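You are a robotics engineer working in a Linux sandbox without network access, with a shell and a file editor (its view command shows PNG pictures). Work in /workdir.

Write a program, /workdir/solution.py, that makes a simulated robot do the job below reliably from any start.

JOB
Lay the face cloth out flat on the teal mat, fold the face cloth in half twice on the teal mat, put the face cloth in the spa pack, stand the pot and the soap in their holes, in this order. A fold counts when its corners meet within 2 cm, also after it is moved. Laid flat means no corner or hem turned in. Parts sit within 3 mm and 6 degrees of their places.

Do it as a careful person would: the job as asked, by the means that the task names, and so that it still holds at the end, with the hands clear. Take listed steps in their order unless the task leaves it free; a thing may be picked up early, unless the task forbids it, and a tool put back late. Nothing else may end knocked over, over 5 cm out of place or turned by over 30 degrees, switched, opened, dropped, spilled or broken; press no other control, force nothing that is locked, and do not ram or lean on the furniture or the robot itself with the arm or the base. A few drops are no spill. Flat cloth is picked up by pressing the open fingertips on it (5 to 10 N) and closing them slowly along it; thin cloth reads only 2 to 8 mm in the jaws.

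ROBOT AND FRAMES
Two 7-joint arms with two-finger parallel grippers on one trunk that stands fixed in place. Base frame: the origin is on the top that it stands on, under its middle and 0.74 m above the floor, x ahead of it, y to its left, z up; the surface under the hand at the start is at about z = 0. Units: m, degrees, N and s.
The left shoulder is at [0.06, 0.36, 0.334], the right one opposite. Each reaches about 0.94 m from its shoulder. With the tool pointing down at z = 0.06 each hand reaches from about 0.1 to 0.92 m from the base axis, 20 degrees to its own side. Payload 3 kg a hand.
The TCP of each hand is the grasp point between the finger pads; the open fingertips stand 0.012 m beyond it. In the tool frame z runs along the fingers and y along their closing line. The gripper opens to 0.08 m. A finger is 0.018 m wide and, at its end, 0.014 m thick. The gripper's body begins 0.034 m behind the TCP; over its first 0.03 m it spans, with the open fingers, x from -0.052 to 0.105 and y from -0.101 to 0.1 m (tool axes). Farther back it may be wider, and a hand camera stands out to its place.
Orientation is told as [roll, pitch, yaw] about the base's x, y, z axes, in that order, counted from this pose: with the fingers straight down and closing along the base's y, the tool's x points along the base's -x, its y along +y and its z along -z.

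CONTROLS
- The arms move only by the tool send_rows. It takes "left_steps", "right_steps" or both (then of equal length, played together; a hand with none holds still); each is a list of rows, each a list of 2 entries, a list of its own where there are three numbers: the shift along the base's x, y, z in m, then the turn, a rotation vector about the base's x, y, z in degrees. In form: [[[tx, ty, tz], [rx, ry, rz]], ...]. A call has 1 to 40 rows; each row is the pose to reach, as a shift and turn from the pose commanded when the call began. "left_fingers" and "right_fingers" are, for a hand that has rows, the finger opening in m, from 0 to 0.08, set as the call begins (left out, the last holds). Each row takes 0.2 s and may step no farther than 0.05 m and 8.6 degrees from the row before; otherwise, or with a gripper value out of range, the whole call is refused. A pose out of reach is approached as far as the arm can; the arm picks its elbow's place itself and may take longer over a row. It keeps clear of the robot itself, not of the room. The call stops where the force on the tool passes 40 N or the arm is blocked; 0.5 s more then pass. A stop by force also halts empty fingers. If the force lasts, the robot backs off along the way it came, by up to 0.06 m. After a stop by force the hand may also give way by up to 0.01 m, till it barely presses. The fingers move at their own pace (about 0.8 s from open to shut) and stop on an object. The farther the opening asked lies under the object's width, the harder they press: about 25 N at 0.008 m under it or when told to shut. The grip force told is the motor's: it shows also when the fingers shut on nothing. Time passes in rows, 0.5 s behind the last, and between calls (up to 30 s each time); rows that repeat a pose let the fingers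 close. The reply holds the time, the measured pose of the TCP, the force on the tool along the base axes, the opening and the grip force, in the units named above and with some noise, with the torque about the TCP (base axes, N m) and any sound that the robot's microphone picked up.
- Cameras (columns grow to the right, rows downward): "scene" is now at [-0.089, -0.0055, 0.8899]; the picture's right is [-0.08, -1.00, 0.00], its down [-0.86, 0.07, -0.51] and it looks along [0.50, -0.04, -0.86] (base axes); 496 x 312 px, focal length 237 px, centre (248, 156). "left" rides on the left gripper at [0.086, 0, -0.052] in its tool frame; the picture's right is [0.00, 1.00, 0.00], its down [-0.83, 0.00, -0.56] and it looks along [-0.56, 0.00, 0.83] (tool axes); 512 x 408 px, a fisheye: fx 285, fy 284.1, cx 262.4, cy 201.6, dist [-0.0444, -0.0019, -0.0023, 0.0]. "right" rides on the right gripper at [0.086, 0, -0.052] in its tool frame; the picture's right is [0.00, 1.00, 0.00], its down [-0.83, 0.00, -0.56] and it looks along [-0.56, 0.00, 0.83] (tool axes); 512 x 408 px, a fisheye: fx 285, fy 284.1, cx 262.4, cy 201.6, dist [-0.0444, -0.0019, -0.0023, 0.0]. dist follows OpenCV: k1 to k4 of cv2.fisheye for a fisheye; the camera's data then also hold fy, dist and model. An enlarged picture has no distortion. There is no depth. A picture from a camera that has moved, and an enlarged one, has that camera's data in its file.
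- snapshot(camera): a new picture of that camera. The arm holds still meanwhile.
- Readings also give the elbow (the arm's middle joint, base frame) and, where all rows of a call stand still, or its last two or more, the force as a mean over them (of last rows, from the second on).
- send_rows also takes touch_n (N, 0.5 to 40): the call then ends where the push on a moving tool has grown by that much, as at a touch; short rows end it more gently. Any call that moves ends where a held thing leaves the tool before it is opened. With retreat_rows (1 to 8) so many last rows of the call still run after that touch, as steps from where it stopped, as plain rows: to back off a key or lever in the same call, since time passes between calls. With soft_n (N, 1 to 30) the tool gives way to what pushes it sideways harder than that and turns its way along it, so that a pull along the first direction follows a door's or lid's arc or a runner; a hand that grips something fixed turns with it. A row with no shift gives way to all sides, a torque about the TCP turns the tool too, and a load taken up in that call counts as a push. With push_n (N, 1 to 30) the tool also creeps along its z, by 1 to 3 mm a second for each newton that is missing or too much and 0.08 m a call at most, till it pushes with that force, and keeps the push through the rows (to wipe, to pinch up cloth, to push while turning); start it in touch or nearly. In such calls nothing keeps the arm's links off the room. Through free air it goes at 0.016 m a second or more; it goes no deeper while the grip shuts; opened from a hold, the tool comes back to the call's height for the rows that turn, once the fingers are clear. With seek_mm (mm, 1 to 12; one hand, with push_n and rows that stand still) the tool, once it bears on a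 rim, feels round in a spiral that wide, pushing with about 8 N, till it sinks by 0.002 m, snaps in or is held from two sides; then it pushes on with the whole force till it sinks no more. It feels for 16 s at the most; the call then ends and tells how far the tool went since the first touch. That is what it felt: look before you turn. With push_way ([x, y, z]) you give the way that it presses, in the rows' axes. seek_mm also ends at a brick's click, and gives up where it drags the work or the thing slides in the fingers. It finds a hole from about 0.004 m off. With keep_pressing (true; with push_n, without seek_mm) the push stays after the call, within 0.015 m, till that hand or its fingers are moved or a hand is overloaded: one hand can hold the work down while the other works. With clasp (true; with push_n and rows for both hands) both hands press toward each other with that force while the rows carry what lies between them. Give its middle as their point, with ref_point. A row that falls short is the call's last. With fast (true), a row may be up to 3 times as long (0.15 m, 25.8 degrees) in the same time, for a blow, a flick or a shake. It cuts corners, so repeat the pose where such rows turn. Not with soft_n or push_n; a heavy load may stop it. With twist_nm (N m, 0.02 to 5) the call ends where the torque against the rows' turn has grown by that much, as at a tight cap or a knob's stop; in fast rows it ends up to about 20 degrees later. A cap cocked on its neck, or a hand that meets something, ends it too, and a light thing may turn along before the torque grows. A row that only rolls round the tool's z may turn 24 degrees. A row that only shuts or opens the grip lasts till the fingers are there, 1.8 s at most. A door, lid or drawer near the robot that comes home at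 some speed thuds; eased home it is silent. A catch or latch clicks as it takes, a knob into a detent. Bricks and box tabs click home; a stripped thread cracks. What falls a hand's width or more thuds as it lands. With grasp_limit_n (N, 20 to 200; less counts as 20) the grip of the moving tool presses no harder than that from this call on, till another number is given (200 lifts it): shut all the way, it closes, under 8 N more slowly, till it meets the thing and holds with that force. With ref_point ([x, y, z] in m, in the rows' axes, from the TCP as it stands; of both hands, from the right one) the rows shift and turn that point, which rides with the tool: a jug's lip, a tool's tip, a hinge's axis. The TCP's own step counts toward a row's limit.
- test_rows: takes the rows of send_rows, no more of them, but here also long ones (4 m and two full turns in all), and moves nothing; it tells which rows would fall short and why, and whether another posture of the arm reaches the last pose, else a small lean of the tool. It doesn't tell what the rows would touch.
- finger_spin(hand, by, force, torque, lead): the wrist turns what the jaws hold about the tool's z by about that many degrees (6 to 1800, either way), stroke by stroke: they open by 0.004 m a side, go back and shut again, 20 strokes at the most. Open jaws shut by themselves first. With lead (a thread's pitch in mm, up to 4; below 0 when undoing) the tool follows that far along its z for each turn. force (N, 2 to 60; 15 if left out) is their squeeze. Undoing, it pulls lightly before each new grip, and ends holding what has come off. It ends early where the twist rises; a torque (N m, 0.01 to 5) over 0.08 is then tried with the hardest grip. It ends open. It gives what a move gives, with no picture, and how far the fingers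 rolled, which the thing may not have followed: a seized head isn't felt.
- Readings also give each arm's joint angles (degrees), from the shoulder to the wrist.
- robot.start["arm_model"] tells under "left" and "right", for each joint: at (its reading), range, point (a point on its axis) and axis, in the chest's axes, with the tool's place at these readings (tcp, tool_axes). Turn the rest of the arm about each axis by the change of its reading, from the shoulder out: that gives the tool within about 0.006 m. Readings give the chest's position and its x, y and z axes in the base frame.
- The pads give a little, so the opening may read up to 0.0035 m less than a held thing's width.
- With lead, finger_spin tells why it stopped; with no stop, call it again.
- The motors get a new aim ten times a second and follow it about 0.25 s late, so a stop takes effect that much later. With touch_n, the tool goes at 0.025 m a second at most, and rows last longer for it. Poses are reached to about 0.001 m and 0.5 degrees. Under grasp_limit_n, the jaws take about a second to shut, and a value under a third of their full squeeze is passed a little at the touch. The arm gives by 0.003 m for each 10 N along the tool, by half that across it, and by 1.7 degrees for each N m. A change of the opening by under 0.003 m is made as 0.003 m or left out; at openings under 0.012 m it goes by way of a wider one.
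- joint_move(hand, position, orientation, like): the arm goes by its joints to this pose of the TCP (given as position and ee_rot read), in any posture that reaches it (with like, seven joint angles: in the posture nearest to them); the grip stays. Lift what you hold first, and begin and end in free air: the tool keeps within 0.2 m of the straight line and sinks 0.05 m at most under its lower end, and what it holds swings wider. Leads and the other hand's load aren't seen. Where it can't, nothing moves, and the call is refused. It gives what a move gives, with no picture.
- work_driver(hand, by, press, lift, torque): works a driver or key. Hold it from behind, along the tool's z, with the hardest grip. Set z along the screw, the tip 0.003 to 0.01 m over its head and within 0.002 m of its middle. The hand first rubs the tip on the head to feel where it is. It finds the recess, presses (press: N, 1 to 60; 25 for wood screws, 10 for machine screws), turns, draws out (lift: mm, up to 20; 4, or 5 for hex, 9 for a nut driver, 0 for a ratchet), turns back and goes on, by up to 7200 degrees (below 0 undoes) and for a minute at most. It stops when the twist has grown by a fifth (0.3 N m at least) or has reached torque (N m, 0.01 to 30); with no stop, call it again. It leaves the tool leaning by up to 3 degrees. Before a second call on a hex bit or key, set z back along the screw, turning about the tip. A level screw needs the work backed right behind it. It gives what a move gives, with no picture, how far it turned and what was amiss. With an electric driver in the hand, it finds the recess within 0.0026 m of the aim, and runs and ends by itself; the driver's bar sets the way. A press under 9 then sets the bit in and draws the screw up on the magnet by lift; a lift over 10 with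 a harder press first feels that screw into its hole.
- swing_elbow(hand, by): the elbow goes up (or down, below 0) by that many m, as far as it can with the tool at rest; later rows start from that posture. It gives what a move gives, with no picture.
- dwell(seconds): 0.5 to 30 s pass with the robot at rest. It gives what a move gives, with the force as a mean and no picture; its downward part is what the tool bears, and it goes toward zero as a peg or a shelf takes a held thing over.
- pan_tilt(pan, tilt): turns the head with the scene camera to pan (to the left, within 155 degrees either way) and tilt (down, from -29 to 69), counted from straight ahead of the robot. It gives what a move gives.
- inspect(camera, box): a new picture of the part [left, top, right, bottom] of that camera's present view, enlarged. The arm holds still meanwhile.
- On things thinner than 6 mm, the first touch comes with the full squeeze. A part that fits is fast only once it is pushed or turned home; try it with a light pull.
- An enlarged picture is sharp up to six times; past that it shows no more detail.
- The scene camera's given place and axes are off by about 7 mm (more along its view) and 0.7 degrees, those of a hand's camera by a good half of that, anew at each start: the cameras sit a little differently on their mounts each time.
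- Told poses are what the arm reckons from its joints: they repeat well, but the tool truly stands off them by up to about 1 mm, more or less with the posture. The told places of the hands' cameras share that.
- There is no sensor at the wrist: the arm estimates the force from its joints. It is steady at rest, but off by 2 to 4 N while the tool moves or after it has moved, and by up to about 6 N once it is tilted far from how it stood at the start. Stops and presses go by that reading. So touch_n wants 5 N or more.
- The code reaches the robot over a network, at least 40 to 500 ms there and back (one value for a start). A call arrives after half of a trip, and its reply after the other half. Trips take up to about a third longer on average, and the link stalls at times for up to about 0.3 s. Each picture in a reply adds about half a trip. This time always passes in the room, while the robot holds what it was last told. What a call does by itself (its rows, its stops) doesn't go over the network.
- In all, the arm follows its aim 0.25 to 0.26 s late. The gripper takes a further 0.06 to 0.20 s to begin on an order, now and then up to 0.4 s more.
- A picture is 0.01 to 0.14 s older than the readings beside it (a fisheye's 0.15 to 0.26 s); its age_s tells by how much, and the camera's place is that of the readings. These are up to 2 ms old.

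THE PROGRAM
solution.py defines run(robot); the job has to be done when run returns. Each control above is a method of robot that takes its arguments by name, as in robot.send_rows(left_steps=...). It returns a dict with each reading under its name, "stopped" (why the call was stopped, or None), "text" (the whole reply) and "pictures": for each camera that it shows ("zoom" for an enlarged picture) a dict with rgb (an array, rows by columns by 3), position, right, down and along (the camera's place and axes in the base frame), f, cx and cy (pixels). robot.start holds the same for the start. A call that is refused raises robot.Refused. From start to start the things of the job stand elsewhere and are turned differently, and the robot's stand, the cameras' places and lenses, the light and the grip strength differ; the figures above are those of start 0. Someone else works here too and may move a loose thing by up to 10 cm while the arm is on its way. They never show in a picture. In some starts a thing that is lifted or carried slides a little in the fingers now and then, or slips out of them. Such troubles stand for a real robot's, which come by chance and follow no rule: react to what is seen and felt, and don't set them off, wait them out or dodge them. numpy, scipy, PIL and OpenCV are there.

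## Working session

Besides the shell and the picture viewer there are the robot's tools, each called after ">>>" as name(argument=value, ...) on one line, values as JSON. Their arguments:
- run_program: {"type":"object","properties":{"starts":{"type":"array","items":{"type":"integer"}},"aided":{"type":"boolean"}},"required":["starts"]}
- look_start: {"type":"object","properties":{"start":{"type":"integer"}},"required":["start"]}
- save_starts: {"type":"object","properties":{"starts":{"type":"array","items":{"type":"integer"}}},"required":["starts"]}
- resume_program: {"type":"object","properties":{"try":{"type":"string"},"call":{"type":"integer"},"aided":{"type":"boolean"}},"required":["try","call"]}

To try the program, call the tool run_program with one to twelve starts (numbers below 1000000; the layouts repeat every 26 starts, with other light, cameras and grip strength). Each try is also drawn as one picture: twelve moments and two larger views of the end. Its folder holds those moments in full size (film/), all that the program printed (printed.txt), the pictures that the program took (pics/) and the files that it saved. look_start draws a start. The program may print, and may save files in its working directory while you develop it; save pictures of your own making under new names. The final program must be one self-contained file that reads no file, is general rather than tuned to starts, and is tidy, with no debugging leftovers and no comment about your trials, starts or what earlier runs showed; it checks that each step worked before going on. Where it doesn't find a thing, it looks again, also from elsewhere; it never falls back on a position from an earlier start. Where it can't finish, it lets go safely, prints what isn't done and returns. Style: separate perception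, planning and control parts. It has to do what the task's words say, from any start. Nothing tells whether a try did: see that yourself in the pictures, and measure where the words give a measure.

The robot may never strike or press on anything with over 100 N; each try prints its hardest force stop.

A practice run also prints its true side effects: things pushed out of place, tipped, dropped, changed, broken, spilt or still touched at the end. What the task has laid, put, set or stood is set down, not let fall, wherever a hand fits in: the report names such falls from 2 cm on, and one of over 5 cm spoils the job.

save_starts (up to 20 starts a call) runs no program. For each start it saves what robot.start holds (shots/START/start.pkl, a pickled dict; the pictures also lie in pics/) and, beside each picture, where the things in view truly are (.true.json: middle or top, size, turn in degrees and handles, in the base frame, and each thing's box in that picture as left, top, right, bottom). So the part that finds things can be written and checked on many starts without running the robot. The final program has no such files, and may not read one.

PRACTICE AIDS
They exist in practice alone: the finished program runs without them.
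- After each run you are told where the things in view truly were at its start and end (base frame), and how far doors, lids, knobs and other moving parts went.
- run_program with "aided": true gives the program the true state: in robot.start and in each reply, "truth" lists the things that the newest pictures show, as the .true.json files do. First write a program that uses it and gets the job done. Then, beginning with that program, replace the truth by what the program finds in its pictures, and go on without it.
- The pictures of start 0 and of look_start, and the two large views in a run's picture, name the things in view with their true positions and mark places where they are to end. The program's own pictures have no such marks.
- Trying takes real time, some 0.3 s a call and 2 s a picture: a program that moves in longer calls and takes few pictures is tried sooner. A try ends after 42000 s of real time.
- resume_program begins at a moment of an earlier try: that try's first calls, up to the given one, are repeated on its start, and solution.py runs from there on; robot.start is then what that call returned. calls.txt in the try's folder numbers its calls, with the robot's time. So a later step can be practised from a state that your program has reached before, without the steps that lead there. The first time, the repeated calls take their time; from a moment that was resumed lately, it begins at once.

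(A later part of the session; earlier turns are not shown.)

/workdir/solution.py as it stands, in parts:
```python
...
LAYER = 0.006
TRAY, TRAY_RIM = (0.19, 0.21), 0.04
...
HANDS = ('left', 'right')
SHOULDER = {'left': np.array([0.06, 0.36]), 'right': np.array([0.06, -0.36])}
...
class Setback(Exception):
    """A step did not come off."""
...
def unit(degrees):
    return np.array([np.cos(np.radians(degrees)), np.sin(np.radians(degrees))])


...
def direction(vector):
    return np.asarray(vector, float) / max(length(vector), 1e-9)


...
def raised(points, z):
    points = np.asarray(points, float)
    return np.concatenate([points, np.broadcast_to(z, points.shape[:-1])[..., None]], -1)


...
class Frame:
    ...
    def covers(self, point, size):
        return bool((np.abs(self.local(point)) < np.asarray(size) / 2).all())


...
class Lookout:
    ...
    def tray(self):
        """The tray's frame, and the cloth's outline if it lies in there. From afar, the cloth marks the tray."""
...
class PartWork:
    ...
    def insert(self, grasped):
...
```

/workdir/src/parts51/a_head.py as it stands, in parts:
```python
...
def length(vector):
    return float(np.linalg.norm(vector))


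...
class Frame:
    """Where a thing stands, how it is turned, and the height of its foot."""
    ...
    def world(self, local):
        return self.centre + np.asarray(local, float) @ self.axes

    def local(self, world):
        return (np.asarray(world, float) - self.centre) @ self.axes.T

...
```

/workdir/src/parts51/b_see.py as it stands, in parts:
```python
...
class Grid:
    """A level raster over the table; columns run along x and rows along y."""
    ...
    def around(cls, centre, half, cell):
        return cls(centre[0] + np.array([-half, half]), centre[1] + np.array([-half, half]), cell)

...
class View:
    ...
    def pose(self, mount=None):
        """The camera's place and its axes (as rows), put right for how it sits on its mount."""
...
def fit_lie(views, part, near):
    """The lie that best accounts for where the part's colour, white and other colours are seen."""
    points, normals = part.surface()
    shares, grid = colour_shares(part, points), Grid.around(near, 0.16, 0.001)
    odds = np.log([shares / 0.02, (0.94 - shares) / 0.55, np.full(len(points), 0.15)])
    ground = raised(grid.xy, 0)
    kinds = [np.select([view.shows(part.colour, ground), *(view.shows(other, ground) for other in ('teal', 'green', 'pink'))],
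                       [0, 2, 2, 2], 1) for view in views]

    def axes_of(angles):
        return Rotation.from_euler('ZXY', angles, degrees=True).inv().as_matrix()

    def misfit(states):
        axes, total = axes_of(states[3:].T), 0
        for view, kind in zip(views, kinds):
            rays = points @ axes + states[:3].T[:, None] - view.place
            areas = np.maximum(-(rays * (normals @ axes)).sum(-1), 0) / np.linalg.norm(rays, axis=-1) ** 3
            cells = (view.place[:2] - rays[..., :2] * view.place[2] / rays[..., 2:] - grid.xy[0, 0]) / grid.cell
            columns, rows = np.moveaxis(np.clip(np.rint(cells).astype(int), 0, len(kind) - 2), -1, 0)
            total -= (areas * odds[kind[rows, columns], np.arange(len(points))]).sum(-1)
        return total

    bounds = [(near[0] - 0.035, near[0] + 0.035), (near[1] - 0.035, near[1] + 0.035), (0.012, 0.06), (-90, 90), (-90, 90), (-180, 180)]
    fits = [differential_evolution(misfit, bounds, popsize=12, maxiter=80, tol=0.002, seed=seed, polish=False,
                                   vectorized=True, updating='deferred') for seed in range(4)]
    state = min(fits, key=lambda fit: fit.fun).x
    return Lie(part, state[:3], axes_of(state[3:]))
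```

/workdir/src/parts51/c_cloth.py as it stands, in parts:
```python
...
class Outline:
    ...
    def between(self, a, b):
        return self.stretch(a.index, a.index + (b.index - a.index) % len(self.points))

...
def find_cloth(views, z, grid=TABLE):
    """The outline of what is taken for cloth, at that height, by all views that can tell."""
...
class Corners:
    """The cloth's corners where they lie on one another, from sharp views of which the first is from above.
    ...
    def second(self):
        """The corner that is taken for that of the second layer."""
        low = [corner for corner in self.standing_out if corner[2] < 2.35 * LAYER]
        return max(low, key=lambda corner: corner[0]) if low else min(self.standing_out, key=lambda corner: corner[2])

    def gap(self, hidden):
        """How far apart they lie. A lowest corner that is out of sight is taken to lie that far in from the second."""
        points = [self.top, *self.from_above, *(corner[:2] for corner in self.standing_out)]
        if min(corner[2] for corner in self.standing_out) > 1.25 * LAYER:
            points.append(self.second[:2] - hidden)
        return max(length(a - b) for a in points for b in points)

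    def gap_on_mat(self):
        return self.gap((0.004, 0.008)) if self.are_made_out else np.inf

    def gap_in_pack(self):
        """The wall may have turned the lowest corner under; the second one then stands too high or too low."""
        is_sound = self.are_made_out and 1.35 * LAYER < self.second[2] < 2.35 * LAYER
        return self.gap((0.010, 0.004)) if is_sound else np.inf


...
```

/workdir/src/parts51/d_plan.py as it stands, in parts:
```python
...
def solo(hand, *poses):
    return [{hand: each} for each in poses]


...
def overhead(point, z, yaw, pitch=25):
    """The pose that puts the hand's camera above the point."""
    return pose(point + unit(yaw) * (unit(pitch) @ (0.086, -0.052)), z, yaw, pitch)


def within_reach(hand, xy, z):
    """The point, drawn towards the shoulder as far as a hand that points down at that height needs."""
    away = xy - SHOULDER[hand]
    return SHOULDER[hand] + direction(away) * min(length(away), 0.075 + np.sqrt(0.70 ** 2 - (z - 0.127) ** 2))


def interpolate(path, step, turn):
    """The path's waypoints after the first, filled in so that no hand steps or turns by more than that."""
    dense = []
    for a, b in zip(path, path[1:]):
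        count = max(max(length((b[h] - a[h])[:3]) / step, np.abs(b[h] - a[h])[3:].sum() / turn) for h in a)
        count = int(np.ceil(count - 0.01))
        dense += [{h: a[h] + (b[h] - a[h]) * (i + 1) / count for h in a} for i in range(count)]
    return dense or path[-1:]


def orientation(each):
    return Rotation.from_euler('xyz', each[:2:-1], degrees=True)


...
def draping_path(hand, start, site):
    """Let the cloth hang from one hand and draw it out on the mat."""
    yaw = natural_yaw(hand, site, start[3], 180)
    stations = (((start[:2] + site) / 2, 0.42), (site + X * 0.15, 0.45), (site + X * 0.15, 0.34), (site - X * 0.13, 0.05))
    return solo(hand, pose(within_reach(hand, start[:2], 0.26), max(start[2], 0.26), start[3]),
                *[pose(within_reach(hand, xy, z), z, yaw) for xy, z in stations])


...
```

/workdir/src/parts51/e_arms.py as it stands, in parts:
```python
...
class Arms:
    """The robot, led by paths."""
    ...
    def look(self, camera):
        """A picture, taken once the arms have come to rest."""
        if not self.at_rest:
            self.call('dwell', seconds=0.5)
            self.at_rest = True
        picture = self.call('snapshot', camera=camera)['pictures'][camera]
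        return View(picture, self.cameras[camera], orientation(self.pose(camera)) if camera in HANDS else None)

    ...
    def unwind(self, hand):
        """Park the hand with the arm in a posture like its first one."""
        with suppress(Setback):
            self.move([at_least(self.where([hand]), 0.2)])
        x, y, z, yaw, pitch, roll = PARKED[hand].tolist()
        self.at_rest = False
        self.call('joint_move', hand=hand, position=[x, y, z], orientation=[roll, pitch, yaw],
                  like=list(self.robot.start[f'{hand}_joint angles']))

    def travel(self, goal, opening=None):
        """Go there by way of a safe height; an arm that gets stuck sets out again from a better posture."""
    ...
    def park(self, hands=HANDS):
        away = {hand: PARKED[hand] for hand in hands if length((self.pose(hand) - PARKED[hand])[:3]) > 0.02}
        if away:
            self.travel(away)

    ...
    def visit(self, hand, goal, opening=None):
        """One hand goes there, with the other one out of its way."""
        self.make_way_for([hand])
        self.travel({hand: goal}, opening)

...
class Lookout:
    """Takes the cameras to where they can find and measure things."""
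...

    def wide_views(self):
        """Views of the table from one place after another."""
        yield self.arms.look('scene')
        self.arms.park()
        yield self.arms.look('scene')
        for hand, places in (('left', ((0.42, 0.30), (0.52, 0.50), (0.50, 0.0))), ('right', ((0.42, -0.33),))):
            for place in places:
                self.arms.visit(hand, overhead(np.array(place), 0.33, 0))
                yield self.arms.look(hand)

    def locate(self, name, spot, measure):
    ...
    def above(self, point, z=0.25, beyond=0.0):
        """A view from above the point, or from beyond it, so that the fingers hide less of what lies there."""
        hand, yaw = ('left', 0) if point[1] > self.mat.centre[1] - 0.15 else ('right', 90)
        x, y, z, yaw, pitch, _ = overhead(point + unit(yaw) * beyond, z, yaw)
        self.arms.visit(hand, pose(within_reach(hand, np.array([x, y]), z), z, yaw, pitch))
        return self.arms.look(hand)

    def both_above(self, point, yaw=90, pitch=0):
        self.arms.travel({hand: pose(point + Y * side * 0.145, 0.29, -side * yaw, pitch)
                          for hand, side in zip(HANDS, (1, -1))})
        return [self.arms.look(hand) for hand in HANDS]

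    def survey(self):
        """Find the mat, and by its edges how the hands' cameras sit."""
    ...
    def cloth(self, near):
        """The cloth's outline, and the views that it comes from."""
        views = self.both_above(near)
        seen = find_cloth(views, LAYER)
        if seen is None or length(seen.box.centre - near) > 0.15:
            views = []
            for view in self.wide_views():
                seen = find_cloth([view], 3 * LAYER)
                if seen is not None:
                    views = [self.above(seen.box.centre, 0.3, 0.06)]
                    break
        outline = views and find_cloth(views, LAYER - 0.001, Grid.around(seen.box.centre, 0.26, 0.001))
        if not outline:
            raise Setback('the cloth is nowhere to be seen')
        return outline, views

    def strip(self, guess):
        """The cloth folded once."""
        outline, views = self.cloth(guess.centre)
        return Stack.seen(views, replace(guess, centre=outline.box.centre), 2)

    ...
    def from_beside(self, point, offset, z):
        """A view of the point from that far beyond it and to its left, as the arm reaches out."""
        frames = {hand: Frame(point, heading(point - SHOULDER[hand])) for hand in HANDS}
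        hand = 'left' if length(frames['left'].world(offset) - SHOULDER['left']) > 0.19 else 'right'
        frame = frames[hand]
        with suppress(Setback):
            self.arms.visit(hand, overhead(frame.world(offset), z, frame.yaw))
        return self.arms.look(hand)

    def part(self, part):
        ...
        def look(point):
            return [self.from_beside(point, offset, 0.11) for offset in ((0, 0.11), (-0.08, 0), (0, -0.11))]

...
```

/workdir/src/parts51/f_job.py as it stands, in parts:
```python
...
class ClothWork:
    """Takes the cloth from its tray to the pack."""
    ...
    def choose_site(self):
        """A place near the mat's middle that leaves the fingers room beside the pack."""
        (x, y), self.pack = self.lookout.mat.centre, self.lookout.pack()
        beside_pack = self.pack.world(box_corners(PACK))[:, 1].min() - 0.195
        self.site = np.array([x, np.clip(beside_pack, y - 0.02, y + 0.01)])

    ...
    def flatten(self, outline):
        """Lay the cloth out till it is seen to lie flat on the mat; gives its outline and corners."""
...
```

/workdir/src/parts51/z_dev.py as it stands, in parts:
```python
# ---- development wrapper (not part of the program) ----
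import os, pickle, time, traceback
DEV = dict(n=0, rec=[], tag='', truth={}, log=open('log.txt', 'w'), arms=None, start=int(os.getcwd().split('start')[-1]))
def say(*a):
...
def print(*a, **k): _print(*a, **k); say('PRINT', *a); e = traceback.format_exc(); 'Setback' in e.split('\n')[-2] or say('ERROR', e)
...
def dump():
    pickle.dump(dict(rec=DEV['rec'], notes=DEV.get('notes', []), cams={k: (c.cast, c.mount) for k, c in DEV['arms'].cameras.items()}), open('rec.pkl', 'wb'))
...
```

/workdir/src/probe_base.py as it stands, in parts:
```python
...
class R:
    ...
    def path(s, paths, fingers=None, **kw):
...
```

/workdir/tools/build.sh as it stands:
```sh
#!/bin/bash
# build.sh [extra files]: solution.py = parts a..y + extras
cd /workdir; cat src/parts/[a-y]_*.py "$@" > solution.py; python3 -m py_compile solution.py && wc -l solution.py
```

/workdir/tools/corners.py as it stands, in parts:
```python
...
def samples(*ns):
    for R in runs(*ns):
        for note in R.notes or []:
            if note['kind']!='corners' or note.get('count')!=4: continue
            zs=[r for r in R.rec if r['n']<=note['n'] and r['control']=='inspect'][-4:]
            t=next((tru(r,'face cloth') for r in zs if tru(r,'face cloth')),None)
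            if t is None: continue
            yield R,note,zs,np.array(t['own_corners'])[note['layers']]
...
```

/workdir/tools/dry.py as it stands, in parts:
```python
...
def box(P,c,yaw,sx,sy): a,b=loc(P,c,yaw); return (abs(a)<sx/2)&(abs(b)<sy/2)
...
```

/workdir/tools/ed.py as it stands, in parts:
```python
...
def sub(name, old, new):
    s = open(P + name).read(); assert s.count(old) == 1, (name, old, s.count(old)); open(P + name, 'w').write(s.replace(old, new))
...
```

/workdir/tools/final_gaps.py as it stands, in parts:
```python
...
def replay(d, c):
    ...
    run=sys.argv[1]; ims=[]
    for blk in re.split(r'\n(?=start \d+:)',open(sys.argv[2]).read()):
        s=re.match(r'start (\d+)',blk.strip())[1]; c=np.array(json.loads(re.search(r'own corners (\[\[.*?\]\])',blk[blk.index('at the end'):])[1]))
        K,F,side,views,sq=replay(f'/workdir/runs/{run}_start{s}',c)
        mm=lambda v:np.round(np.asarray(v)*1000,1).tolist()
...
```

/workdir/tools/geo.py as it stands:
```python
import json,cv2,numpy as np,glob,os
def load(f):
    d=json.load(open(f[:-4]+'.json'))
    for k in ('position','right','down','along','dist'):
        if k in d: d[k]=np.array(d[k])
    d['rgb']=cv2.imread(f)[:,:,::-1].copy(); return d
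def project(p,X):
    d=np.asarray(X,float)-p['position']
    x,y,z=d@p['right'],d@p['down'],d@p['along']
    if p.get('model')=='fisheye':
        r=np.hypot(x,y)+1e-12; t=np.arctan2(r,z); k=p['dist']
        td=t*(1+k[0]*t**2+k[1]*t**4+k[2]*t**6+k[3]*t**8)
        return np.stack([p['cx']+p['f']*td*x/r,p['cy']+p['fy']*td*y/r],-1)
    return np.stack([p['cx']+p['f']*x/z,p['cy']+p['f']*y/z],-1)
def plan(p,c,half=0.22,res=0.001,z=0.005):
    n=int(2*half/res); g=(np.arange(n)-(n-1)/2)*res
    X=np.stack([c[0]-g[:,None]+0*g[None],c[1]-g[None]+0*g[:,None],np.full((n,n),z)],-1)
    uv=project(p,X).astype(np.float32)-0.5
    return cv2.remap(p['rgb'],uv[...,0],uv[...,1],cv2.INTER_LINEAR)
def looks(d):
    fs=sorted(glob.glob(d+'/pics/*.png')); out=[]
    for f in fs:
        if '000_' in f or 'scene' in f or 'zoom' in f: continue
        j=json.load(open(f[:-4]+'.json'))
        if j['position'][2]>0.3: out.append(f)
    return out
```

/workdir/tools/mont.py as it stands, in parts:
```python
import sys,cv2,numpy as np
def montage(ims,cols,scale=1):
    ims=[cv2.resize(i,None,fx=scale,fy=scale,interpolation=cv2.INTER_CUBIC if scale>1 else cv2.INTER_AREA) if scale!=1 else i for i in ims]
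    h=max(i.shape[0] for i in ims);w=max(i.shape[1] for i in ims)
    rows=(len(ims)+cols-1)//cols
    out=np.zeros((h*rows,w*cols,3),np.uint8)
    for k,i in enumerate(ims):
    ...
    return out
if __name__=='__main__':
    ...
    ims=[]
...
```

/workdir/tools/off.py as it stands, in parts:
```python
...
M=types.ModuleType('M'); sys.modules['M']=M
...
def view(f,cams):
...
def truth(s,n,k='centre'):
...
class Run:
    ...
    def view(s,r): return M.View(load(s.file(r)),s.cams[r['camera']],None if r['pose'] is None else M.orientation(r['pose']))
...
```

```bash
cd /workdir; cat tools/corners.py | head -30; ls runs | cut -d_ -f1 | uniq -c | tr '\n' ' '; df -h . | tail -1; nproc; grep -h -E "LAY (pack|mat)" runs/03[78]_start*/log.txt runs/045_start*/log.txt | cut -c13-150 | grep pack
```

```text
"""corners.py RUN START,START [mat|pack]: the corner zooms, one row a stack, with the true corners."""
import sys; sys.path.insert(0,'/workdir/tools')
from off import *
def samples(*ns):
    for R in runs(*ns):
        for note in R.notes or []:
            if note['kind']!='corners' or note.get('count')!=4: continue
            zs=[r for r in R.rec if r['n']<=note['n'] and r['control']=='inspect'][-4:]
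            t=next((tru(r,'face cloth') for r in zs if tru(r,'face cloth')),None)
            if t is None: continue
            yield R,note,zs,np.array(t['own_corners'])[note['layers']]
if __name__=='__main__':
    want=[int(s) for s in sys.argv[2].split(',')]; rows=[]
    for R,note,zs,q in samples(int(sys.argv[1])):
        if R.start not in want or (len(sys.argv)>3 and (note['top']>0.025)!=(sys.argv[3]=='pack')): continue
        for r in zs:
            v=R.view(r); im=np.asarray(v.picture['rgb'],np.uint8)[...,::-1]; im=np.clip((im.astype(float)-20)*1.25,0,255).astype(np.uint8)
            for i,p in enumerate(v.project(q)): cv2.circle(im,tuple(int(x) for x in p),3,[(255,0,0),(0,255,0),(0,255,255),(255,255,255)][i],-1)
            cv2.putText(im,'%d %s'%(R.start,im.shape[:2]),(3,20),0,0.6,(0,255,255),2); s=400/max(im.shape[:2]); rows.append(cv2.resize(im,None,fx=s,fy=s,interpolation=cv2.INTER_AREA))
    cv2.imwrite('/workdir/view/m.png',montage(rows,4))
      1 003       1 004       1 005       1 006       2 007       6 008       1 009       1 010       8 011      11 012      12 013      12 015      12 016      12 017      12 018      12 019      12 021      12 022       1 023       1 024       1 025      12 026      12 027       1 028       1 029       1 030      12 031      12 032       1 033      12 034      12 035       3 036      12 037      12 038       1 044      12 045      12 046      12 047      12 048      12 049      12 050       7 051      12 052 /dev/vda        252G  4.2G   77G   6% /
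2
LAY pack    top 43 at [67, 63] x [-6, 0, 6, -4] u [-3, 0, 0, 2] z [7, 12, 19, 25] S 12
LAY pack    top 45 at [83, 58] x [-6, 0, -14, -11] u [5, 0, 18, -1] z [9, 11, 19, 24] S 23
LAY pack    top 46 at [80, 52] x [-12, 0, -16, -9] u [5, 0, 22, 7] z [7, 11, 19, 24] S 28
LAY pack    top 42 at [72, 63] x [-14, 0, -4, 3] u [9, 0, 3, -14] z [8, 16, 20, 26] S 29
LAY pack    top 51 at [76, 66] x [-28, 0, -5, 0] u [-16, 0, 2, -13] z [6, 17, 25, 30] S 33
LAY pack    top 39 at [80, 67] x [-6, 0, -11, -8] u [-1, 0, 8, -11] z [8, 14, 23, 26] S 19
LAY pack    top 47 at [76, 68] x [-9, 0, -5, 3] u [-9, 0, 2, -17] z [7, 11, 20, 21] S 20
LAY pack    top 50 at [77, 47] x [-5, 0, -4, -2] u [-10, 0, 27, 15] z [7, 10, 13, 22] S 36
LAY pack    top 41 at [71, 58] x [-65, 0, -2, 2] u [-18, 0, 2, 1] z [7, 7, 12, 18] S 70
LAY pack    top 41 at [76, 66] x [-8, 0, -7, -4] u [5, 0, 3, -9] z [9, 11, 21, 25] S 15
LAY pack    top 44 at [80, 63] x [-15, 0, -13, -10] u [3, 0, 11, -7] z [9, 9, 19, 27] S 18
LAY pack    top 40 at [82, 69] x [-10, 0, -13, -15] u [1, 0, 5, -6] z [7, 13, 22, 29] S 16
LAY pack    top 38 at [79, 67] x [-15, 0, -9, -9] u [2, 0, 5, -9] z [7, 11, 18, 24] S 15
LAY pack    top 39 at [81, 70] x [-13, 0, -12, -11] u [3, 0, 2, -10] z [7, 11, 18, 26] S 15
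LAY pack    top 46 at [81, 65] x [-9, 0, -6, -7] u [1, 0, 1, -12] z [7, 10, 19, 25] S 13
LAY pack    top 41 at [81, 66] x [-8, 0, -13, -12] u [2, 0, 5, -8] z [7, 11, 19, 25] S 14
LAY pack    top 53 at [81, 52] x [-10, 0, -7, -10] u [-5, 0, 14, 6] z [7, 13, 17, 24] S 19
LAY pack    top 40 at [80, 69] x [-19, 0, -8, -10] u [2, 0, 3, -11] z [7, 14, 22, 28] S 20
LAY pack    top 38 at [77, 63] x [-14, 0, -11, -10] u [-4, 0, 12, 4] z [7, 7, 19, 25] S 16
LAY pack    top 46 at [77, 56] x [-14, 0, -6, -1] u [6, 0, 13, -2] z [8, 10, 21, 24] S 16
LAY pack    top 38 at [81, 70] x [-11, 0, -13, -11] u [0, 0, 5, -7] z [7, 12, 20, 29] S 13
LAY pack    top 42 at [80, 71] x [-7, 0, -12, -11] u [-3, 0, 3, -12] z [7, 11, 21, 25] S 16
LAY pack    top 42 at [82, 64] x [-4, 0, -16, -11] u [4, 0, 8, -3] z [7, 11, 22, 24] S 17
LAY pack    top 48 at [79, 63] x [-8, 0, -4, -3] u [4, 0, 1, -18] z [7, 11, 20, 25] S 23
LAY pack    top 39 at [81, 67] x [-12, 0, -10, -12] u [-1, 0, 5, -5] z [7, 10, 20, 26] S 13
LAY pack    top 63 at [69, 65] x [-6, 0, -8, -27] u [-4, 0, -3, -6] z [7, 11, 22, 63] S 28
LAY pack    top 43 at [71, 73] x [-7, 0, -6, 1] u [-2, 0, -1, -17] z [7, 11, 20, 23] S 18
LAY pack    top 47 at [84, 57] x [-15, 0, -11, -13] u [5, 0, 10, -7] z [9, 11, 20, 26] S 17
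LAY pack    top 61 at [82, 58] x [-15, 0, -7, -8] u [-8, 0, 9, -5] z [7, 10, 16, 23] S 19
LAY pack    top 42 at [78, 63] x [-8, 0, -5, -6] u [4, 0, 4, -12] z [8, 11, 19, 26] S 16
LAY pack    top 41 at [79, 71] x [-9, 0, -9, -11] u [-1, 0, 4, -9] z [7, 12, 21, 27] S 14
LAY pack    top 46 at [78, 68] x [-4, 0, -8, -12] u [-1, 0, 4, -6] z [7, 12, 21, 26] S 13
LAY pack    top 45 at [81, 66] x [-3, 0, -14, -10] u [1, 0, 8, -13] z [8, 19, 21, 25] S 21
LAY pack    top 53 at [76, 50] x [-5, 0, -3, 4] u [-4, 0, 12, -9] z [7, 12, 16, 23] S 22
LAY pack    top 41 at [75, 67] x [0, 0, -4, 2] u [-2, 0, 2, -18] z [8, 13, 21, 30] S 21
LAY pack    top 40 at [83, 69] x [-7, 0, -14, -15] u [1, 0, 5, -8] z [7, 12, 19, 26] S 17
LAY pack    top 40 at [82, 70] x [-5, 0, -11, -14] u [0, 0, 5, -9] z [7, 11, 22, 26] S 17
LAY pack    top 43 at [78, 66] x [-18, 0, -4, 0] u [-2, 0, 4, -14] z [7, 7, 18, 23] S 21
LAY pack    top 38 at [84, 64] x [-14, 0, -17, -20] u [4, 0, 10, -2] z [7, 18, 20, 28] S 20
LAY pack    top 51 at [60, 58] x [4, 0, 10, 17] u [-15, 0, 4, -8] z [7, 11, 15, 20] S 19
LAY pack    top 46 at [82, 61] x [-11, 0, -6, -8] u [7, 0, 4, -11] z [9, 11, 20, 26] S 18
LAY pack    top 45 at [85, 55] x [-20, 0, -16, -18] u [10, 0, 21, 3] z [7, 7, 17, 24] S 27
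LAY pack    top 54 at [84, 54] x [-18, 0, -13, -10] u [1, 0, 9, -7] z [7, 10, 17, 25] S 18
LAY pack    top 44 at [82, 54] x [-5, 0, -12, -9] u [-5, 0, 18, 3] z [7, 12, 16, 24] S 25
LAY pack    top 41 at [76, 68] x [-11, 0, -4, -15] u [-1, 0, 2, -5] z [7, 10, 20, 26] S 16
LAY pack    top 43 at [82, 54] x [-17, 0, -7, -6] u [4, 0, 19, 1] z [7, 8, 19, 24] S 20
LAY pack    top 47 at [74, 59] x [-17, 0, 4, 5] u [-6, 0, 0, -10] z [7, 12, 20, 24] S 22
LAY pack    top 47 at [83, 64] x [-8, 0, -13, -10] u [5, 0, 7, -9] z [7, 11, 22, 25] S 17
LAY pack    top 39 at [80, 68] x [-17, 0, -6, -10] u [1, 0, 4, -11] z [8, 7, 18, 25] S 17
```

```bash
cd /workdir/tools; cat > feats.py <<'E'
"""Cache what the corner check makes out in every recorded check, with the truth."""
import sys,re
from off import *
from corners import samples
from final_gaps import replay
class Sq:
    def __init__(s,note):
        z=0.004 if note['top']>0.025 else 0.0; s.top=z+0.023; s.frame=M.Frame(np.array(note['centre']),note['yaw'],z); s.t=s.frame.local(note['tips']['left'])
    def tip(s,side): return s.t
out=[]
for R,note,zs,q in samples(*map(int,sys.argv[1].split(','))):
    sq=Sq(note); side=note['hands']['left']; c=M.Corners(sq,side,[R.view(r) for r in zs]); F=M.Frame(sq.frame.world(sq.t),sq.frame.yaw)
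    out.append(dict(run=R.d[-12:],n=note['n'],where='pack' if sq.frame.z else 'mat',out=c.standing_out,top=c.top,above=c.from_above,true=np.c_[F.local(q[:,:2])*(1,side),q[:,2]-sq.frame.z]))
for run,f in zip(sys.argv[3::2],sys.argv[4::2]):
    for blk in re.split(r'\n(?=start \d+:)',open(f).read()):
        s=re.match(r'start (\d+)',blk.strip())[1]; q=np.array(json.loads(re.search(r'own corners (\[\[.*?\]\])',blk[blk.index('at the end'):])[1]))
        c,F,side,views,sq=replay(f'/workdir/runs/{run}_start{s}',q); T=np.c_[F.local(q[:,:2])*(1,side),q[:,2]-0.004]
        out.append(dict(run=f'{run}_start{s}',n=0,where='pack',out=c.standing_out,top=c.top,above=c.from_above,true=T[np.argsort(T[:,2],kind='stable')]))
pickle.dump(out,open(sys.argv[2],'wb')); print(len(out))
E
cp /tmp/r52.txt r52.txt; time python3 feats.py 37,38,45,46 feats_a.pkl 052 r52.txt; cat > gate.py <<'E'
import sys
from off import *
D=[d for f in sys.argv[1:] for d in pickle.load(open(f,'rb'))]
def K(d):
    c=M.Corners.__new__(M.Corners); c.standing_out,c.top,c.from_above=d['out'],d['top'],d['above']; return c
S=lambda d:max(M.length(a[:2]-b[:2]) for a in d['true'] for b in d['true'])*1000
if __name__=='__main__':
  for where in('pack','mat'):
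    rows=[]
    for d in D:
        if d['where']!=where: continue
        c=K(d); g=(c.gap_in_pack() if where=='pack' else c.gap_on_mat())*1000
        if not c.are_made_out: rows.append((g,'%s n%d S %.1f unreadable'%(d['run'],d['n'],S(d)))); continue
        hid=min(p[2] for p in c.standing_out)>1.25*M.LAYER
        if g<24 or S(d)<20: rows.append((g,'%s n%-4d est %4.1f S %4.1f %s h2 %4.1f nout %d  lowest-second %s second err %s'%(d['run'],d['n'],g,S(d),'hid' if hid else 'vis',c.second[2]*1000,len(c.standing_out),np.round((d['true'][0,:2]-c.second[:2])*1000),np.round((d['true'][1,:2]-c.second[:2])*1000))))
    print(where,sum(d['where']==where for d in D)); print('\n'.join(r[1] for r in sorted(rows)))
E
python3 gate.py feats_a.pkl
```

```text
Traceback (most recent call last):
  File "/workdir/tools/feats.py", line 12, in <module>
    sq=Sq(note); side=note['hands']['left']; c=M.Corners(sq,side,[R.view(r) for r in zs]); F=M.Frame(sq.frame.world(sq.t),sq.frame.yaw)
                                                                  ~~~~~~^^^
  File "/workdir/tools/off.py", line 36, in view
    def view(s,r): return M.View(load(s.file(r)),s.cams[r['camera']],None if r['pose'] is None else M.orientation(r['pose']))
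                                      ~~~~~~^^^
  File "/workdir/tools/off.py", line 35, in file
    def file(s,r): return r['file']
                          ~^^^^^^^^
KeyError: 'file'

real	0m0.810s
user	0m0.875s
sys	0m0.083s
Traceback (most recent call last):
  File "/workdir/tools/gate.py", line 3, in <module>
    D=[d for f in sys.argv[1:] for d in pickle.load(open(f,'rb'))]
                                                    ~~~~^^^^^^^^
FileNotFoundError: [Errno 2] No such file or directory: 'feats_a.pkl'
```

```bash
cd /workdir/tools; for r in 037 038 045 046; do for d in ../runs/${r}_start*; do echo -n "$(ls $d/pics 2>/dev/null | grep -c png) "; done; echo; done; sed -i "s/^    sq=Sq(note); side/    if any('file' not in r for r in zs): continue\n    sq=Sq(note); side/" feats.py;  time python3 feats.py 37,38,45,46 feats_a.pkl 052 r52.txt; python3 gate.py feats_a.pkl
```

```text
0 0 0 0 0 0 0 0 0 0 0 0 
0 0 0 0 0 0 0 0 0 0 0 0 
67 155 69 79 112 117 103 116 133 110 107 103 
39 66 69 48 47 39 45 39 55 39 53 39 
57
pack 27
052_start20 n0    est 11.5 S 14.4 hid h2 10.0 nout 2  lowest-second [-13.  -6.] second err [-1.  1.]
052_start24 n0    est 13.0 S 19.0 vis h2 10.8 nout 3  lowest-second [-5.  0.] second err [-10. -15.]
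052_start15 n0    est 14.3 S 14.9 hid h2 11.5 nout 2  lowest-second [-14.   2.] second err [-0.  0.]
052_start19 n0    est 16.4 S 17.9 hid h2  8.8 nout 2  lowest-second [-16.   3.] second err [-1. -0.]
045_start338 n311  est 16.7 S 15.8 hid h2 10.5 nout 2  lowest-second [-12.  -2.] second err [-1. -1.]
052_start14 n0    est 16.8 S 15.0 hid h2  8.5 nout 2  lowest-second [-7.  0.] second err [0. 0.]
045_start345 n183  est 17.0 S 17.0 vis h2 10.2 nout 3  lowest-second [-9.  4.] second err [-0. -2.]
045_start244 n158  est 17.1 S 16.6 vis h2  9.2 nout 3  lowest-second [-8. -0.] second err [-1. -1.]
052_start22 n0    est 17.1 S 17.0 hid h2 10.0 nout 2  lowest-second [-10.  -9.] second err [1. 0.]
045_start318 n317  est 17.5 S 18.1 hid h2  8.2 nout 2  lowest-second [-19.  -0.] second err [-1. -2.]
052_start16 n0    est 17.6 S 16.3 hid h2 11.0 nout 2  lowest-second [-1. -7.] second err [ 1. -3.]
052_start21 n0    est 17.7 S 20.6 hid h2 10.0 nout 2  lowest-second [-13.  -7.] second err [-1. -2.]
045_start287 n159  est 17.9 S 17.0 vis h2 10.8 nout 3  lowest-second [-7. -1.] second err [-2. -1.]
052_start17 n0    est 18.3 S 15.2 hid h2 12.5 nout 1  lowest-second [-11.  -7.] second err [ 0. -1.]
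052_start18 n0    est 18.4 S 18.2 vis h2 10.0 nout 3  lowest-second [-19.   3.] second err [-1.  2.]
045_start313 n430  est 18.9 S 19.3 hid h2 13.2 nout 2  lowest-second [ -4. -19.] second err [-9. -4.]
045_start316 n151  est 18.9 S 18.0 vis h2  9.8 nout 2  lowest-second [-12.   5.] second err [-1. -1.]
045_start298 n380  est 21.5 S 20.1 vis h2 12.5 nout 3  lowest-second [-15.   3.] second err [-0. -1.]
045_start238 n156  est 23.3 S 22.4 hid h2  9.2 nout 3  lowest-second [-6. -5.] second err [-0. -1.]
045_start348 n182  est  inf S 17.1 vis h2  6.8 nout 3  lowest-second [-18.  -0.] second err [-1. -1.]
052_start13 n0    est  inf S 18.4 hid h2  8.0 nout 2  lowest-second [-17.   1.] second err [ 1. -0.]
mat 30
045_start341 n322  est  9.7 S 16.3 hid h2 15.8 nout 1  lowest-second [-11. -12.] second err [-4. -1.]
045_start348 n145  est 10.8 S 13.9 vis h2  6.8 nout 2  lowest-second [ -5. -10.] second err [ 1. -0.]
045_start316 n114  est 12.3 S 13.6 hid h2 17.2 nout 1  lowest-second [ -7. -12.] second err [-2. -3.]
045_start298 n119  est 13.4 S 12.8 hid h2 17.0 nout 1  lowest-second [-10.  -8.] second err [-3. -1.]
045_start338 n273  est 13.7 S 12.6 hid h2 11.0 nout 1  lowest-second [-5. -7.] second err [-0.  1.]
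045_start244 n121  est 13.8 S 13.0 vis h2  7.2 nout 2  lowest-second [-1. -9.] second err [ 1. -0.]
045_start287 n122  est 13.9 S 14.0 vis h2  3.5 nout 3  lowest-second [ 1. -1.] second err [-2.  7.]
045_start318 n279  est 13.9 S 14.1 hid h2  8.5 nout 2  lowest-second [-6. -6.] second err [1. 1.]
045_start341 n118  est 14.7 S 15.0 hid h2 15.8 nout 1  lowest-second [ -8. -12.] second err [-2. -8.]
045_start238 n426  est 14.9 S 15.7 hid h2 14.8 nout 2  lowest-second [-7. -8.] second err [-4.  1.]
045_start345 n146  est 16.0 S 14.9 vis h2  4.8 nout 3  lowest-second [0. 1.] second err [-2. 10.]
045_start338 n124  est 16.3 S 14.0 hid h2  8.2 nout 2  lowest-second [-1. -8.] second err [ 1. -1.]
045_start298 n343  est 16.8 S 14.9 hid h2 12.5 nout 2  lowest-second [-8. -9.] second err [-0.  0.]
045_start238 n119  est 17.7 S 16.6 hid h2 16.0 nout 3  lowest-second [  2. -15.] second err [ 2. -9.]
045_start318 n151  est 18.4 S 17.5 hid h2  9.8 nout 2  lowest-second [-11.  -4.] second err [ 0. -2.]
045_start318 n105  est 18.6 S 17.5 hid h2 10.2 nout 2  lowest-second [-11.  -4.] second err [ 0. -2.]
045_start318 n128  est 18.6 S 17.5 hid h2  9.8 nout 2  lowest-second [-11.  -4.] second err [ 0. -2.]
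045_start313 n392  est 20.0 S 23.3 vis h2 13.2 nout 3  lowest-second [  2. -16.] second err [-14.   0.]
045_start313 n188  est 21.6 S 18.2 hid h2  9.8 nout 2  lowest-second [-10.  -0.] second err [-1. -1.]
045_start316 n313  est 21.7 S 21.3 vis h2 13.8 nout 3  lowest-second [ -1. -10.] second err [-15.   6.]
045_start313 n138  est 21.8 S 18.1 hid h2  9.5 nout 2  lowest-second [-10.  -1.] second err [-1. -1.]
045_start313 n163  est 21.8 S 18.1 hid h2  9.2 nout 2  lowest-second [-10.  -1.] second err [-1. -0.]
045_start316 n290  est 22.0 S 21.3 hid h2 13.8 nout 3  lowest-second [ -1. -10.] second err [-14.   6.]
045_start316 n336  est 22.2 S 21.3 hid h2  8.0 nout 3  lowest-second [ 15. -18.] second err [ 1. -2.]
045_start238 n285  est 23.4 S 22.5 vis h2  7.2 nout 2  lowest-second [-6. -5.] second err [-0.  1.]
045_start238 n260  est 23.4 S 22.5 vis h2  7.5 nout 2  lowest-second [-6. -5.] second err [-0.  1.]
045_start238 n310  est 23.5 S 22.5 vis h2  7.2 nout 2  lowest-second [-6. -5.] second err [-0.  1.]
real	0m27.597s
user	0m27.048s
sys	0m3.239s
```

```bash
cd /workdir; PYTHONPATH=tools python3 - <<'E'
from ed import *
between('d_plan.py', 'def within_reach', '\n\ndef interpolate', '''def within_reach(hand, goal):
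    """The pose, drawn towards the shoulder as far as the length of the arm needs."""
    wrist = goal[:3] + orientation(goal).apply((0, 0, 0.207)) - raised(SHOULDER[hand], 0.334)
    excess = length(wrist[:2]) - 0.075 - np.sqrt(0.70 ** 2 - wrist[2] ** 2)
    return goal - (*direction(wrist[:2]) * max(excess, 0), 0, 0, 0, 0)
''')
sub('d_plan.py', '''    return solo(hand, pose(within_reach(hand, start[:2], 0.26), max(start[2], 0.26), start[3]),
                *[pose(within_reach(hand, xy, z), z, yaw) for xy, z in stations])
''', '''    poses = [pose(start[:2], max(start[2], 0.26), start[3]), *(pose(xy, z, yaw) for xy, z in stations)]
    return solo(hand, *[within_reach(hand, each) for each in poses])
''')
sub('e_arms.py', '''    def wide_views(self):
''', '''    def view_from(self, hand, goal):
        """A view from that pose, or from as near to it as the arm gets."""
        with suppress(Setback):
            self.arms.visit(hand, within_reach(hand, goal))
        return self.arms.look(hand)

    def wide_views(self):
''')
sub('e_arms.py', '''                self.arms.visit(hand, overhead(np.array(place), 0.33, 0))
                yield self.arms.look(hand)
''', '''                yield self.view_from(hand, overhead(np.array(place), 0.33, 0))
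''')
sub('e_arms.py', '''        x, y, z, yaw, pitch, _ = overhead(point + unit(yaw) * beyond, z, yaw)
        self.arms.visit(hand, pose(within_reach(hand, np.array([x, y]), z), z, yaw, pitch))
        return self.arms.look(hand)
''', '''        return self.view_from(hand, overhead(point + unit(yaw) * beyond, z, yaw))
''')
sub('e_arms.py', '''        self.arms.travel({hand: pose(point + Y * side * 0.145, 0.29, -side * yaw, pitch)
                          for hand, side in zip(HANDS, (1, -1))})
''', '''        with suppress(Setback):
            self.arms.travel({hand: pose(point + Y * side * 0.145, 0.29, -side * yaw, pitch)
                              for hand, side in zip(HANDS, (1, -1))})
''')
between('e_arms.py', '''        views = self.both_above(near)
''', '''
    def strip(''', '''        def sightings():
            views = self.both_above(near)
            seen = find_cloth(views, LAYER)
            if seen and length(seen.box.centre - near) < 0.15:
                yield seen, views
            for seen in filter(None, (find_cloth([view], 3 * LAYER) for view in self.wide_views())):
                yield seen, [self.above(seen.box.centre, 0.3, 0.06)]

        for seen, views in sightings():
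            outline = find_cloth(views, LAYER - 0.001, Grid.around(seen.box.centre, 0.26, 0.001))
            if outline:
                return outline, views
        raise Setback('the cloth is nowhere to be seen')
''')
sub('e_arms.py', '''        frame = frames[hand]
        with suppress(Setback):
            self.arms.visit(hand, overhead(frame.world(offset), z, frame.yaw))
        return self.arms.look(hand)
''', '''        return self.view_from(hand, overhead(frames[hand].world(offset), z, frames[hand].yaw))
''')
sub('c_cloth.py', 'self.gap((0.010, 0.004))', 'self.gap((0.011, 0.007))')
sub('b_see.py', '''    bounds = [(near[0] - 0.035, near[0] + 0.035), (near[1] - 0.035, near[1] + 0.035), (0.012, 0.06), (-90, 90), (-90, 90), (-180, 180)]
''', '''    bounds = [*zip(near - 0.035, near + 0.035), (0.012, 0.06), (-90, 90), (-90, 90), (-180, 180)]
''')
E
grep -n within_reach src/parts/*.py; cd tools; python3 gate.py feats_a.pkl | head -22; cd ..; tools/build.sh src/parts/z_dev.py; sed -n '/    def cloth(self, near)/,/    def strip/p' solution.py; python3 - <<'E'
import sys; sys.path.insert(0,'/workdir/tools')
from off import *
print(M.within_reach('left',M.overhead(np.array([0.696,0.009]),0.3,0)), M.within_reach('left',M.pose((0.65,-0.11),0.45,0)))
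E
```

```text
src/parts/d_plan.py:50:def within_reach(hand, goal):
src/parts/d_plan.py:201:    return solo(hand, *[within_reach(hand, each) for each in poses])
src/parts/e_arms.py:193:            self.arms.visit(hand, within_reach(hand, goal))
pack 27
052_start24 n0    est 13.0 S 19.0 vis h2 10.8 nout 3  lowest-second [-5.  0.] second err [-10. -15.]
052_start20 n0    est 14.6 S 14.4 hid h2 10.0 nout 2  lowest-second [-13.  -6.] second err [-1.  1.]
052_start15 n0    est 16.1 S 14.9 hid h2 11.5 nout 2  lowest-second [-14.   2.] second err [-0.  0.]
052_start19 n0    est 16.4 S 17.9 hid h2  8.8 nout 2  lowest-second [-16.   3.] second err [-1. -0.]
045_start338 n311  est 16.7 S 15.8 hid h2 10.5 nout 2  lowest-second [-12.  -2.] second err [-1. -1.]
052_start14 n0    est 16.8 S 15.0 hid h2  8.5 nout 2  lowest-second [-7.  0.] second err [0. 0.]
045_start345 n183  est 17.0 S 17.0 vis h2 10.2 nout 3  lowest-second [-9.  4.] second err [-0. -2.]
045_start244 n158  est 17.1 S 16.6 vis h2  9.2 nout 3  lowest-second [-8. -0.] second err [-1. -1.]
052_start22 n0    est 17.1 S 17.0 hid h2 10.0 nout 2  lowest-second [-10.  -9.] second err [1. 0.]
045_start318 n317  est 17.5 S 18.1 hid h2  8.2 nout 2  lowest-second [-19.  -0.] second err [-1. -2.]
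052_start16 n0    est 17.6 S 16.3 hid h2 11.0 nout 2  lowest-second [-1. -7.] second err [ 1. -3.]
045_start287 n159  est 17.9 S 17.0 vis h2 10.8 nout 3  lowest-second [-7. -1.] second err [-2. -1.]
052_start17 n0    est 18.3 S 15.2 hid h2 12.5 nout 1  lowest-second [-11.  -7.] second err [ 0. -1.]
052_start18 n0    est 18.4 S 18.2 vis h2 10.0 nout 3  lowest-second [-19.   3.] second err [-1.  2.]
045_start316 n151  est 18.9 S 18.0 vis h2  9.8 nout 2  lowest-second [-12.   5.] second err [-1. -1.]
045_start313 n430  est 19.3 S 19.3 hid h2 13.2 nout 2  lowest-second [ -4. -19.] second err [-9. -4.]
052_start21 n0    est 20.9 S 20.6 hid h2 10.0 nout 2  lowest-second [-13.  -7.] second err [-1. -2.]
045_start298 n380  est 21.5 S 20.1 vis h2 12.5 nout 3  lowest-second [-15.   3.] second err [-0. -1.]
045_start238 n156  est 23.3 S 22.4 hid h2  9.2 nout 3  lowest-second [-6. -5.] second err [-0. -1.]
045_start348 n182  est  inf S 17.1 vis h2  6.8 nout 3  lowest-second [-18.  -0.] second err [-1. -1.]
052_start13 n0    est  inf S 18.4 hid h2  8.0 nout 2  lowest-second [-17.   1.] second err [ 1. -0.]
2198 solution.py
    def cloth(self, near):
        """The cloth's outline, and the views that it comes from."""
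        def sightings():
            views = self.both_above(near)
            seen = find_cloth(views, LAYER)
            if seen and length(seen.box.centre - near) < 0.15:
                yield seen, views
            for seen in filter(None, (find_cloth([view], 3 * LAYER) for view in self.wide_views())):
                yield seen, [self.above(seen.box.centre, 0.3, 0.06)]

        for seen, views in sightings():
            outline = find_cloth(views, LAYER - 0.001, Grid.around(seen.box.centre, 0.26, 0.001))
            if outline:
                return outline, views
        raise Setback('the cloth is nowhere to be seen')

    def strip(self, guess):
[ 0.66361623  0.04878568  0.3         0.         25.          0.        ] [ 0.6044026  -0.07367665  0.45        0.          0.          0.        ]
```

```bash
cd /workdir; cat > src/x53.py <<'E'


# ---- experiment 53: flatten from where a try left the cloth ----
def _run(robot):
    arms = Arms(robot); lookout = Lookout(arms); lookout.survey(); cloth = ClothWork(arms, lookout); cloth.choose_site()
    cloth.flatten(lookout.cloth(cloth.site)[0]); arms.park()
E
sed -i "s/start=int(os.getcwd().split('start')\[-1\]))/start=int(re.findall(r'start(\\\\d+)', os.getcwd())[-1]))/; s/^import os, pickle, time, traceback/import os, pickle, re, time, traceback/" src/parts/z_dev.py; head -5 src/parts/z_dev.py; tools/build.sh src/parts/z_dev.py src/x53.py
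```

```text
# ---- development wrapper (not part of the program) ----
import os, pickle, re, time, traceback
DEV = dict(n=0, rec=[], tag='', truth={}, log=open('log.txt', 'w'), arms=None, start=int(re.findall(r'start(\d+)', os.getcwd())[-1]))
2204 solution.py
```

>>> resume_program(try="052_start23", call=222, aided=true)

```text
start 23: the program crashed; ended at 509 s after 27 calls; force stops 0; side effects: none; picture: runs/053_start23/film.png
truly, at the start (base frame, m): face cloth middle [0.291, -0.254, 0.018], its own corners [[0.206, -0.355, 0.016], [0.393, -0.329, 0.007], [0.381, -0.178, 0.007], [0.181, -0.178, 0.011]], 39% lying open; teal mat top [0.5, -0.01, 0.0], turned 90.0 degrees; spa pack top [0.548, 0.307, 0.004], turned 91.0 degrees; spa pack middle [0.547, 0.345, 0.018], turned 91.0 degrees; night cream pot middle [0.374, 0.244, 0.016], turned 83.0 degrees; boxed soap middle [0.328, 0.358, 0.014], turned -144.0 degrees
truly, at the end (base frame, m): face cloth middle [0.636, 0.009, 0.02], its own corners [[0.588, 0.108, 0.003], [0.721, 0.083, 0.003], [0.741, -0.002, 0.003], [0.676, -0.022, 0.003]], 29% lying open; teal mat top [0.5, -0.01, 0.0], turned 90.0 degrees; spa pack top [0.548, 0.307, 0.004], turned 91.0 degrees; spa pack middle [0.547, 0.345, 0.018], turned 91.0 degrees; night cream pot middle [0.374, 0.244, 0.016], turned 83.0 degrees; boxed soap middle [0.328, 0.358, 0.014], turned -144.0 degrees; face cloth tray middle [0.301, -0.301, 0.02], turned 98.0 degrees
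Traceback (most recent call last):
  File "solution.py", line 2187, in run
    try: _run(robot)
         ~~~~^^^^^^^
  File "solution.py", line 2204, in _run
    cloth.flatten(lookout.cloth(cloth.site)[0]); arms.park()
    ~~~~~~~~~~~~~^^^^^^^^^^^^^^^^^^^^^^^^^^^^^^
  File "solution.py", line 2103, in g
    r = f(self, *a, **k)
  File "solution.py", line 1718, in flatten
    if outline is None or self.tray.covers(outline.box.centre, TRAY):
                          ^^^^^^^^^^^^^^^^
AttributeError: 'NoneType' object has no attribute 'covers'
```

```bash
cd /workdir; cut -c1-200 runs/053_start23/log.txt | head -8; sed -i 's/^    cloth.flatten/    cloth.tray = Frame(np.array([0.301, -0.301]), 98); cloth.flatten/' src/x53.py; tools/build.sh src/parts/z_dev.py src/x53.py
```

```text
   0    0.0 >> survey
  13  476.4 mat [500.4, -9.5] 0.0 z0.0 {'name': 'teal mat', 'top': [0.5, -0.01, 0.0], 'size': [0.39, 0.39], 'yaw': 90.0}
  18  490.4 pack [545.3, 343.4] 91.5 z0.0 TRUE [547, 345] 91.0 tilt 0 foot 0.0
  27  508.4 cloth area 0.270 corners [([742, -2], 82), ([722, 85], 80), ([546, 93], 109), ([563, 31], 131)]  TRUE open 0.29 top 54 c0-c3 [-88, 130, 0] c1-c2 [-20, 85, 0]
  27  508.4 ERROR Traceback (most recent call last):
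  File "solution.py", line 2187, in run
    try: _run(robot)
         ~~~~^^^^^^^
2204 solution.py
```

>>> resume_program(try="052_start23", call=222, aided=true)

```text
start 23: the program ran to its end; ended at 601 s after 71 calls; force stops 0; side effects: none; picture: runs/054_start23/film.png
truly, at the start (base frame, m): face cloth middle [0.291, -0.254, 0.018], its own corners [[0.206, -0.355, 0.016], [0.393, -0.329, 0.007], [0.381, -0.178, 0.007], [0.181, -0.178, 0.011]], 39% lying open; teal mat top [0.5, -0.01, 0.0], turned 90.0 degrees; spa pack top [0.548, 0.307, 0.004], turned 91.0 degrees; spa pack middle [0.547, 0.345, 0.018], turned 91.0 degrees; night cream pot middle [0.374, 0.244, 0.016], turned 83.0 degrees; boxed soap middle [0.328, 0.358, 0.014], turned -144.0 degrees
truly, at the end (base frame, m): face cloth middle [0.504, -0.011, 0.003], its own corners [[0.652, 0.151, 0.004], [0.356, 0.139, 0.003], [0.362, -0.164, 0.003], [0.662, -0.148, 0.005]], 100% lying open; teal mat top [0.5, -0.01, 0.0], turned 90.0 degrees; spa pack top [0.548, 0.307, 0.004], turned 91.0 degrees; spa pack middle [0.547, 0.345, 0.018], turned 91.0 degrees; night cream pot middle [0.374, 0.244, 0.016], turned 83.0 degrees; boxed soap middle [0.328, 0.358, 0.014], turned -144.0 degrees; face cloth tray middle [0.301, -0.301, 0.02], turned 98.0 degrees
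```

```bash
cd /workdir; PYTHONPATH=tools python3 - <<'E'
from ed import *
sub('f_job.py', "if outline is None or self.tray.covers(outline.box.centre, TRAY):", "if outline is None or self.tray is None or self.tray.covers(outline.box.centre, TRAY):")
E
cp -r src/parts src/parts54; tools/build.sh; grep -n -E "DEV|DBG|truth|debug|open\(|pickle|experiment|TODO" solution.py; timeout 300 python3 tools/dry.py 234 2>&1 | tail -4; cp solution.py src/final_b.py; md5sum solution.py
```

```text
2058 solution.py
dry ok 593 997
Not done: lay out, fold and stow the cloth (the cloth does not lie flat)
Not done: stand the pot in its hole
Not done: stand the soap in its hole
309031ad93d299e90b59591ff819cabc  solution.py
```

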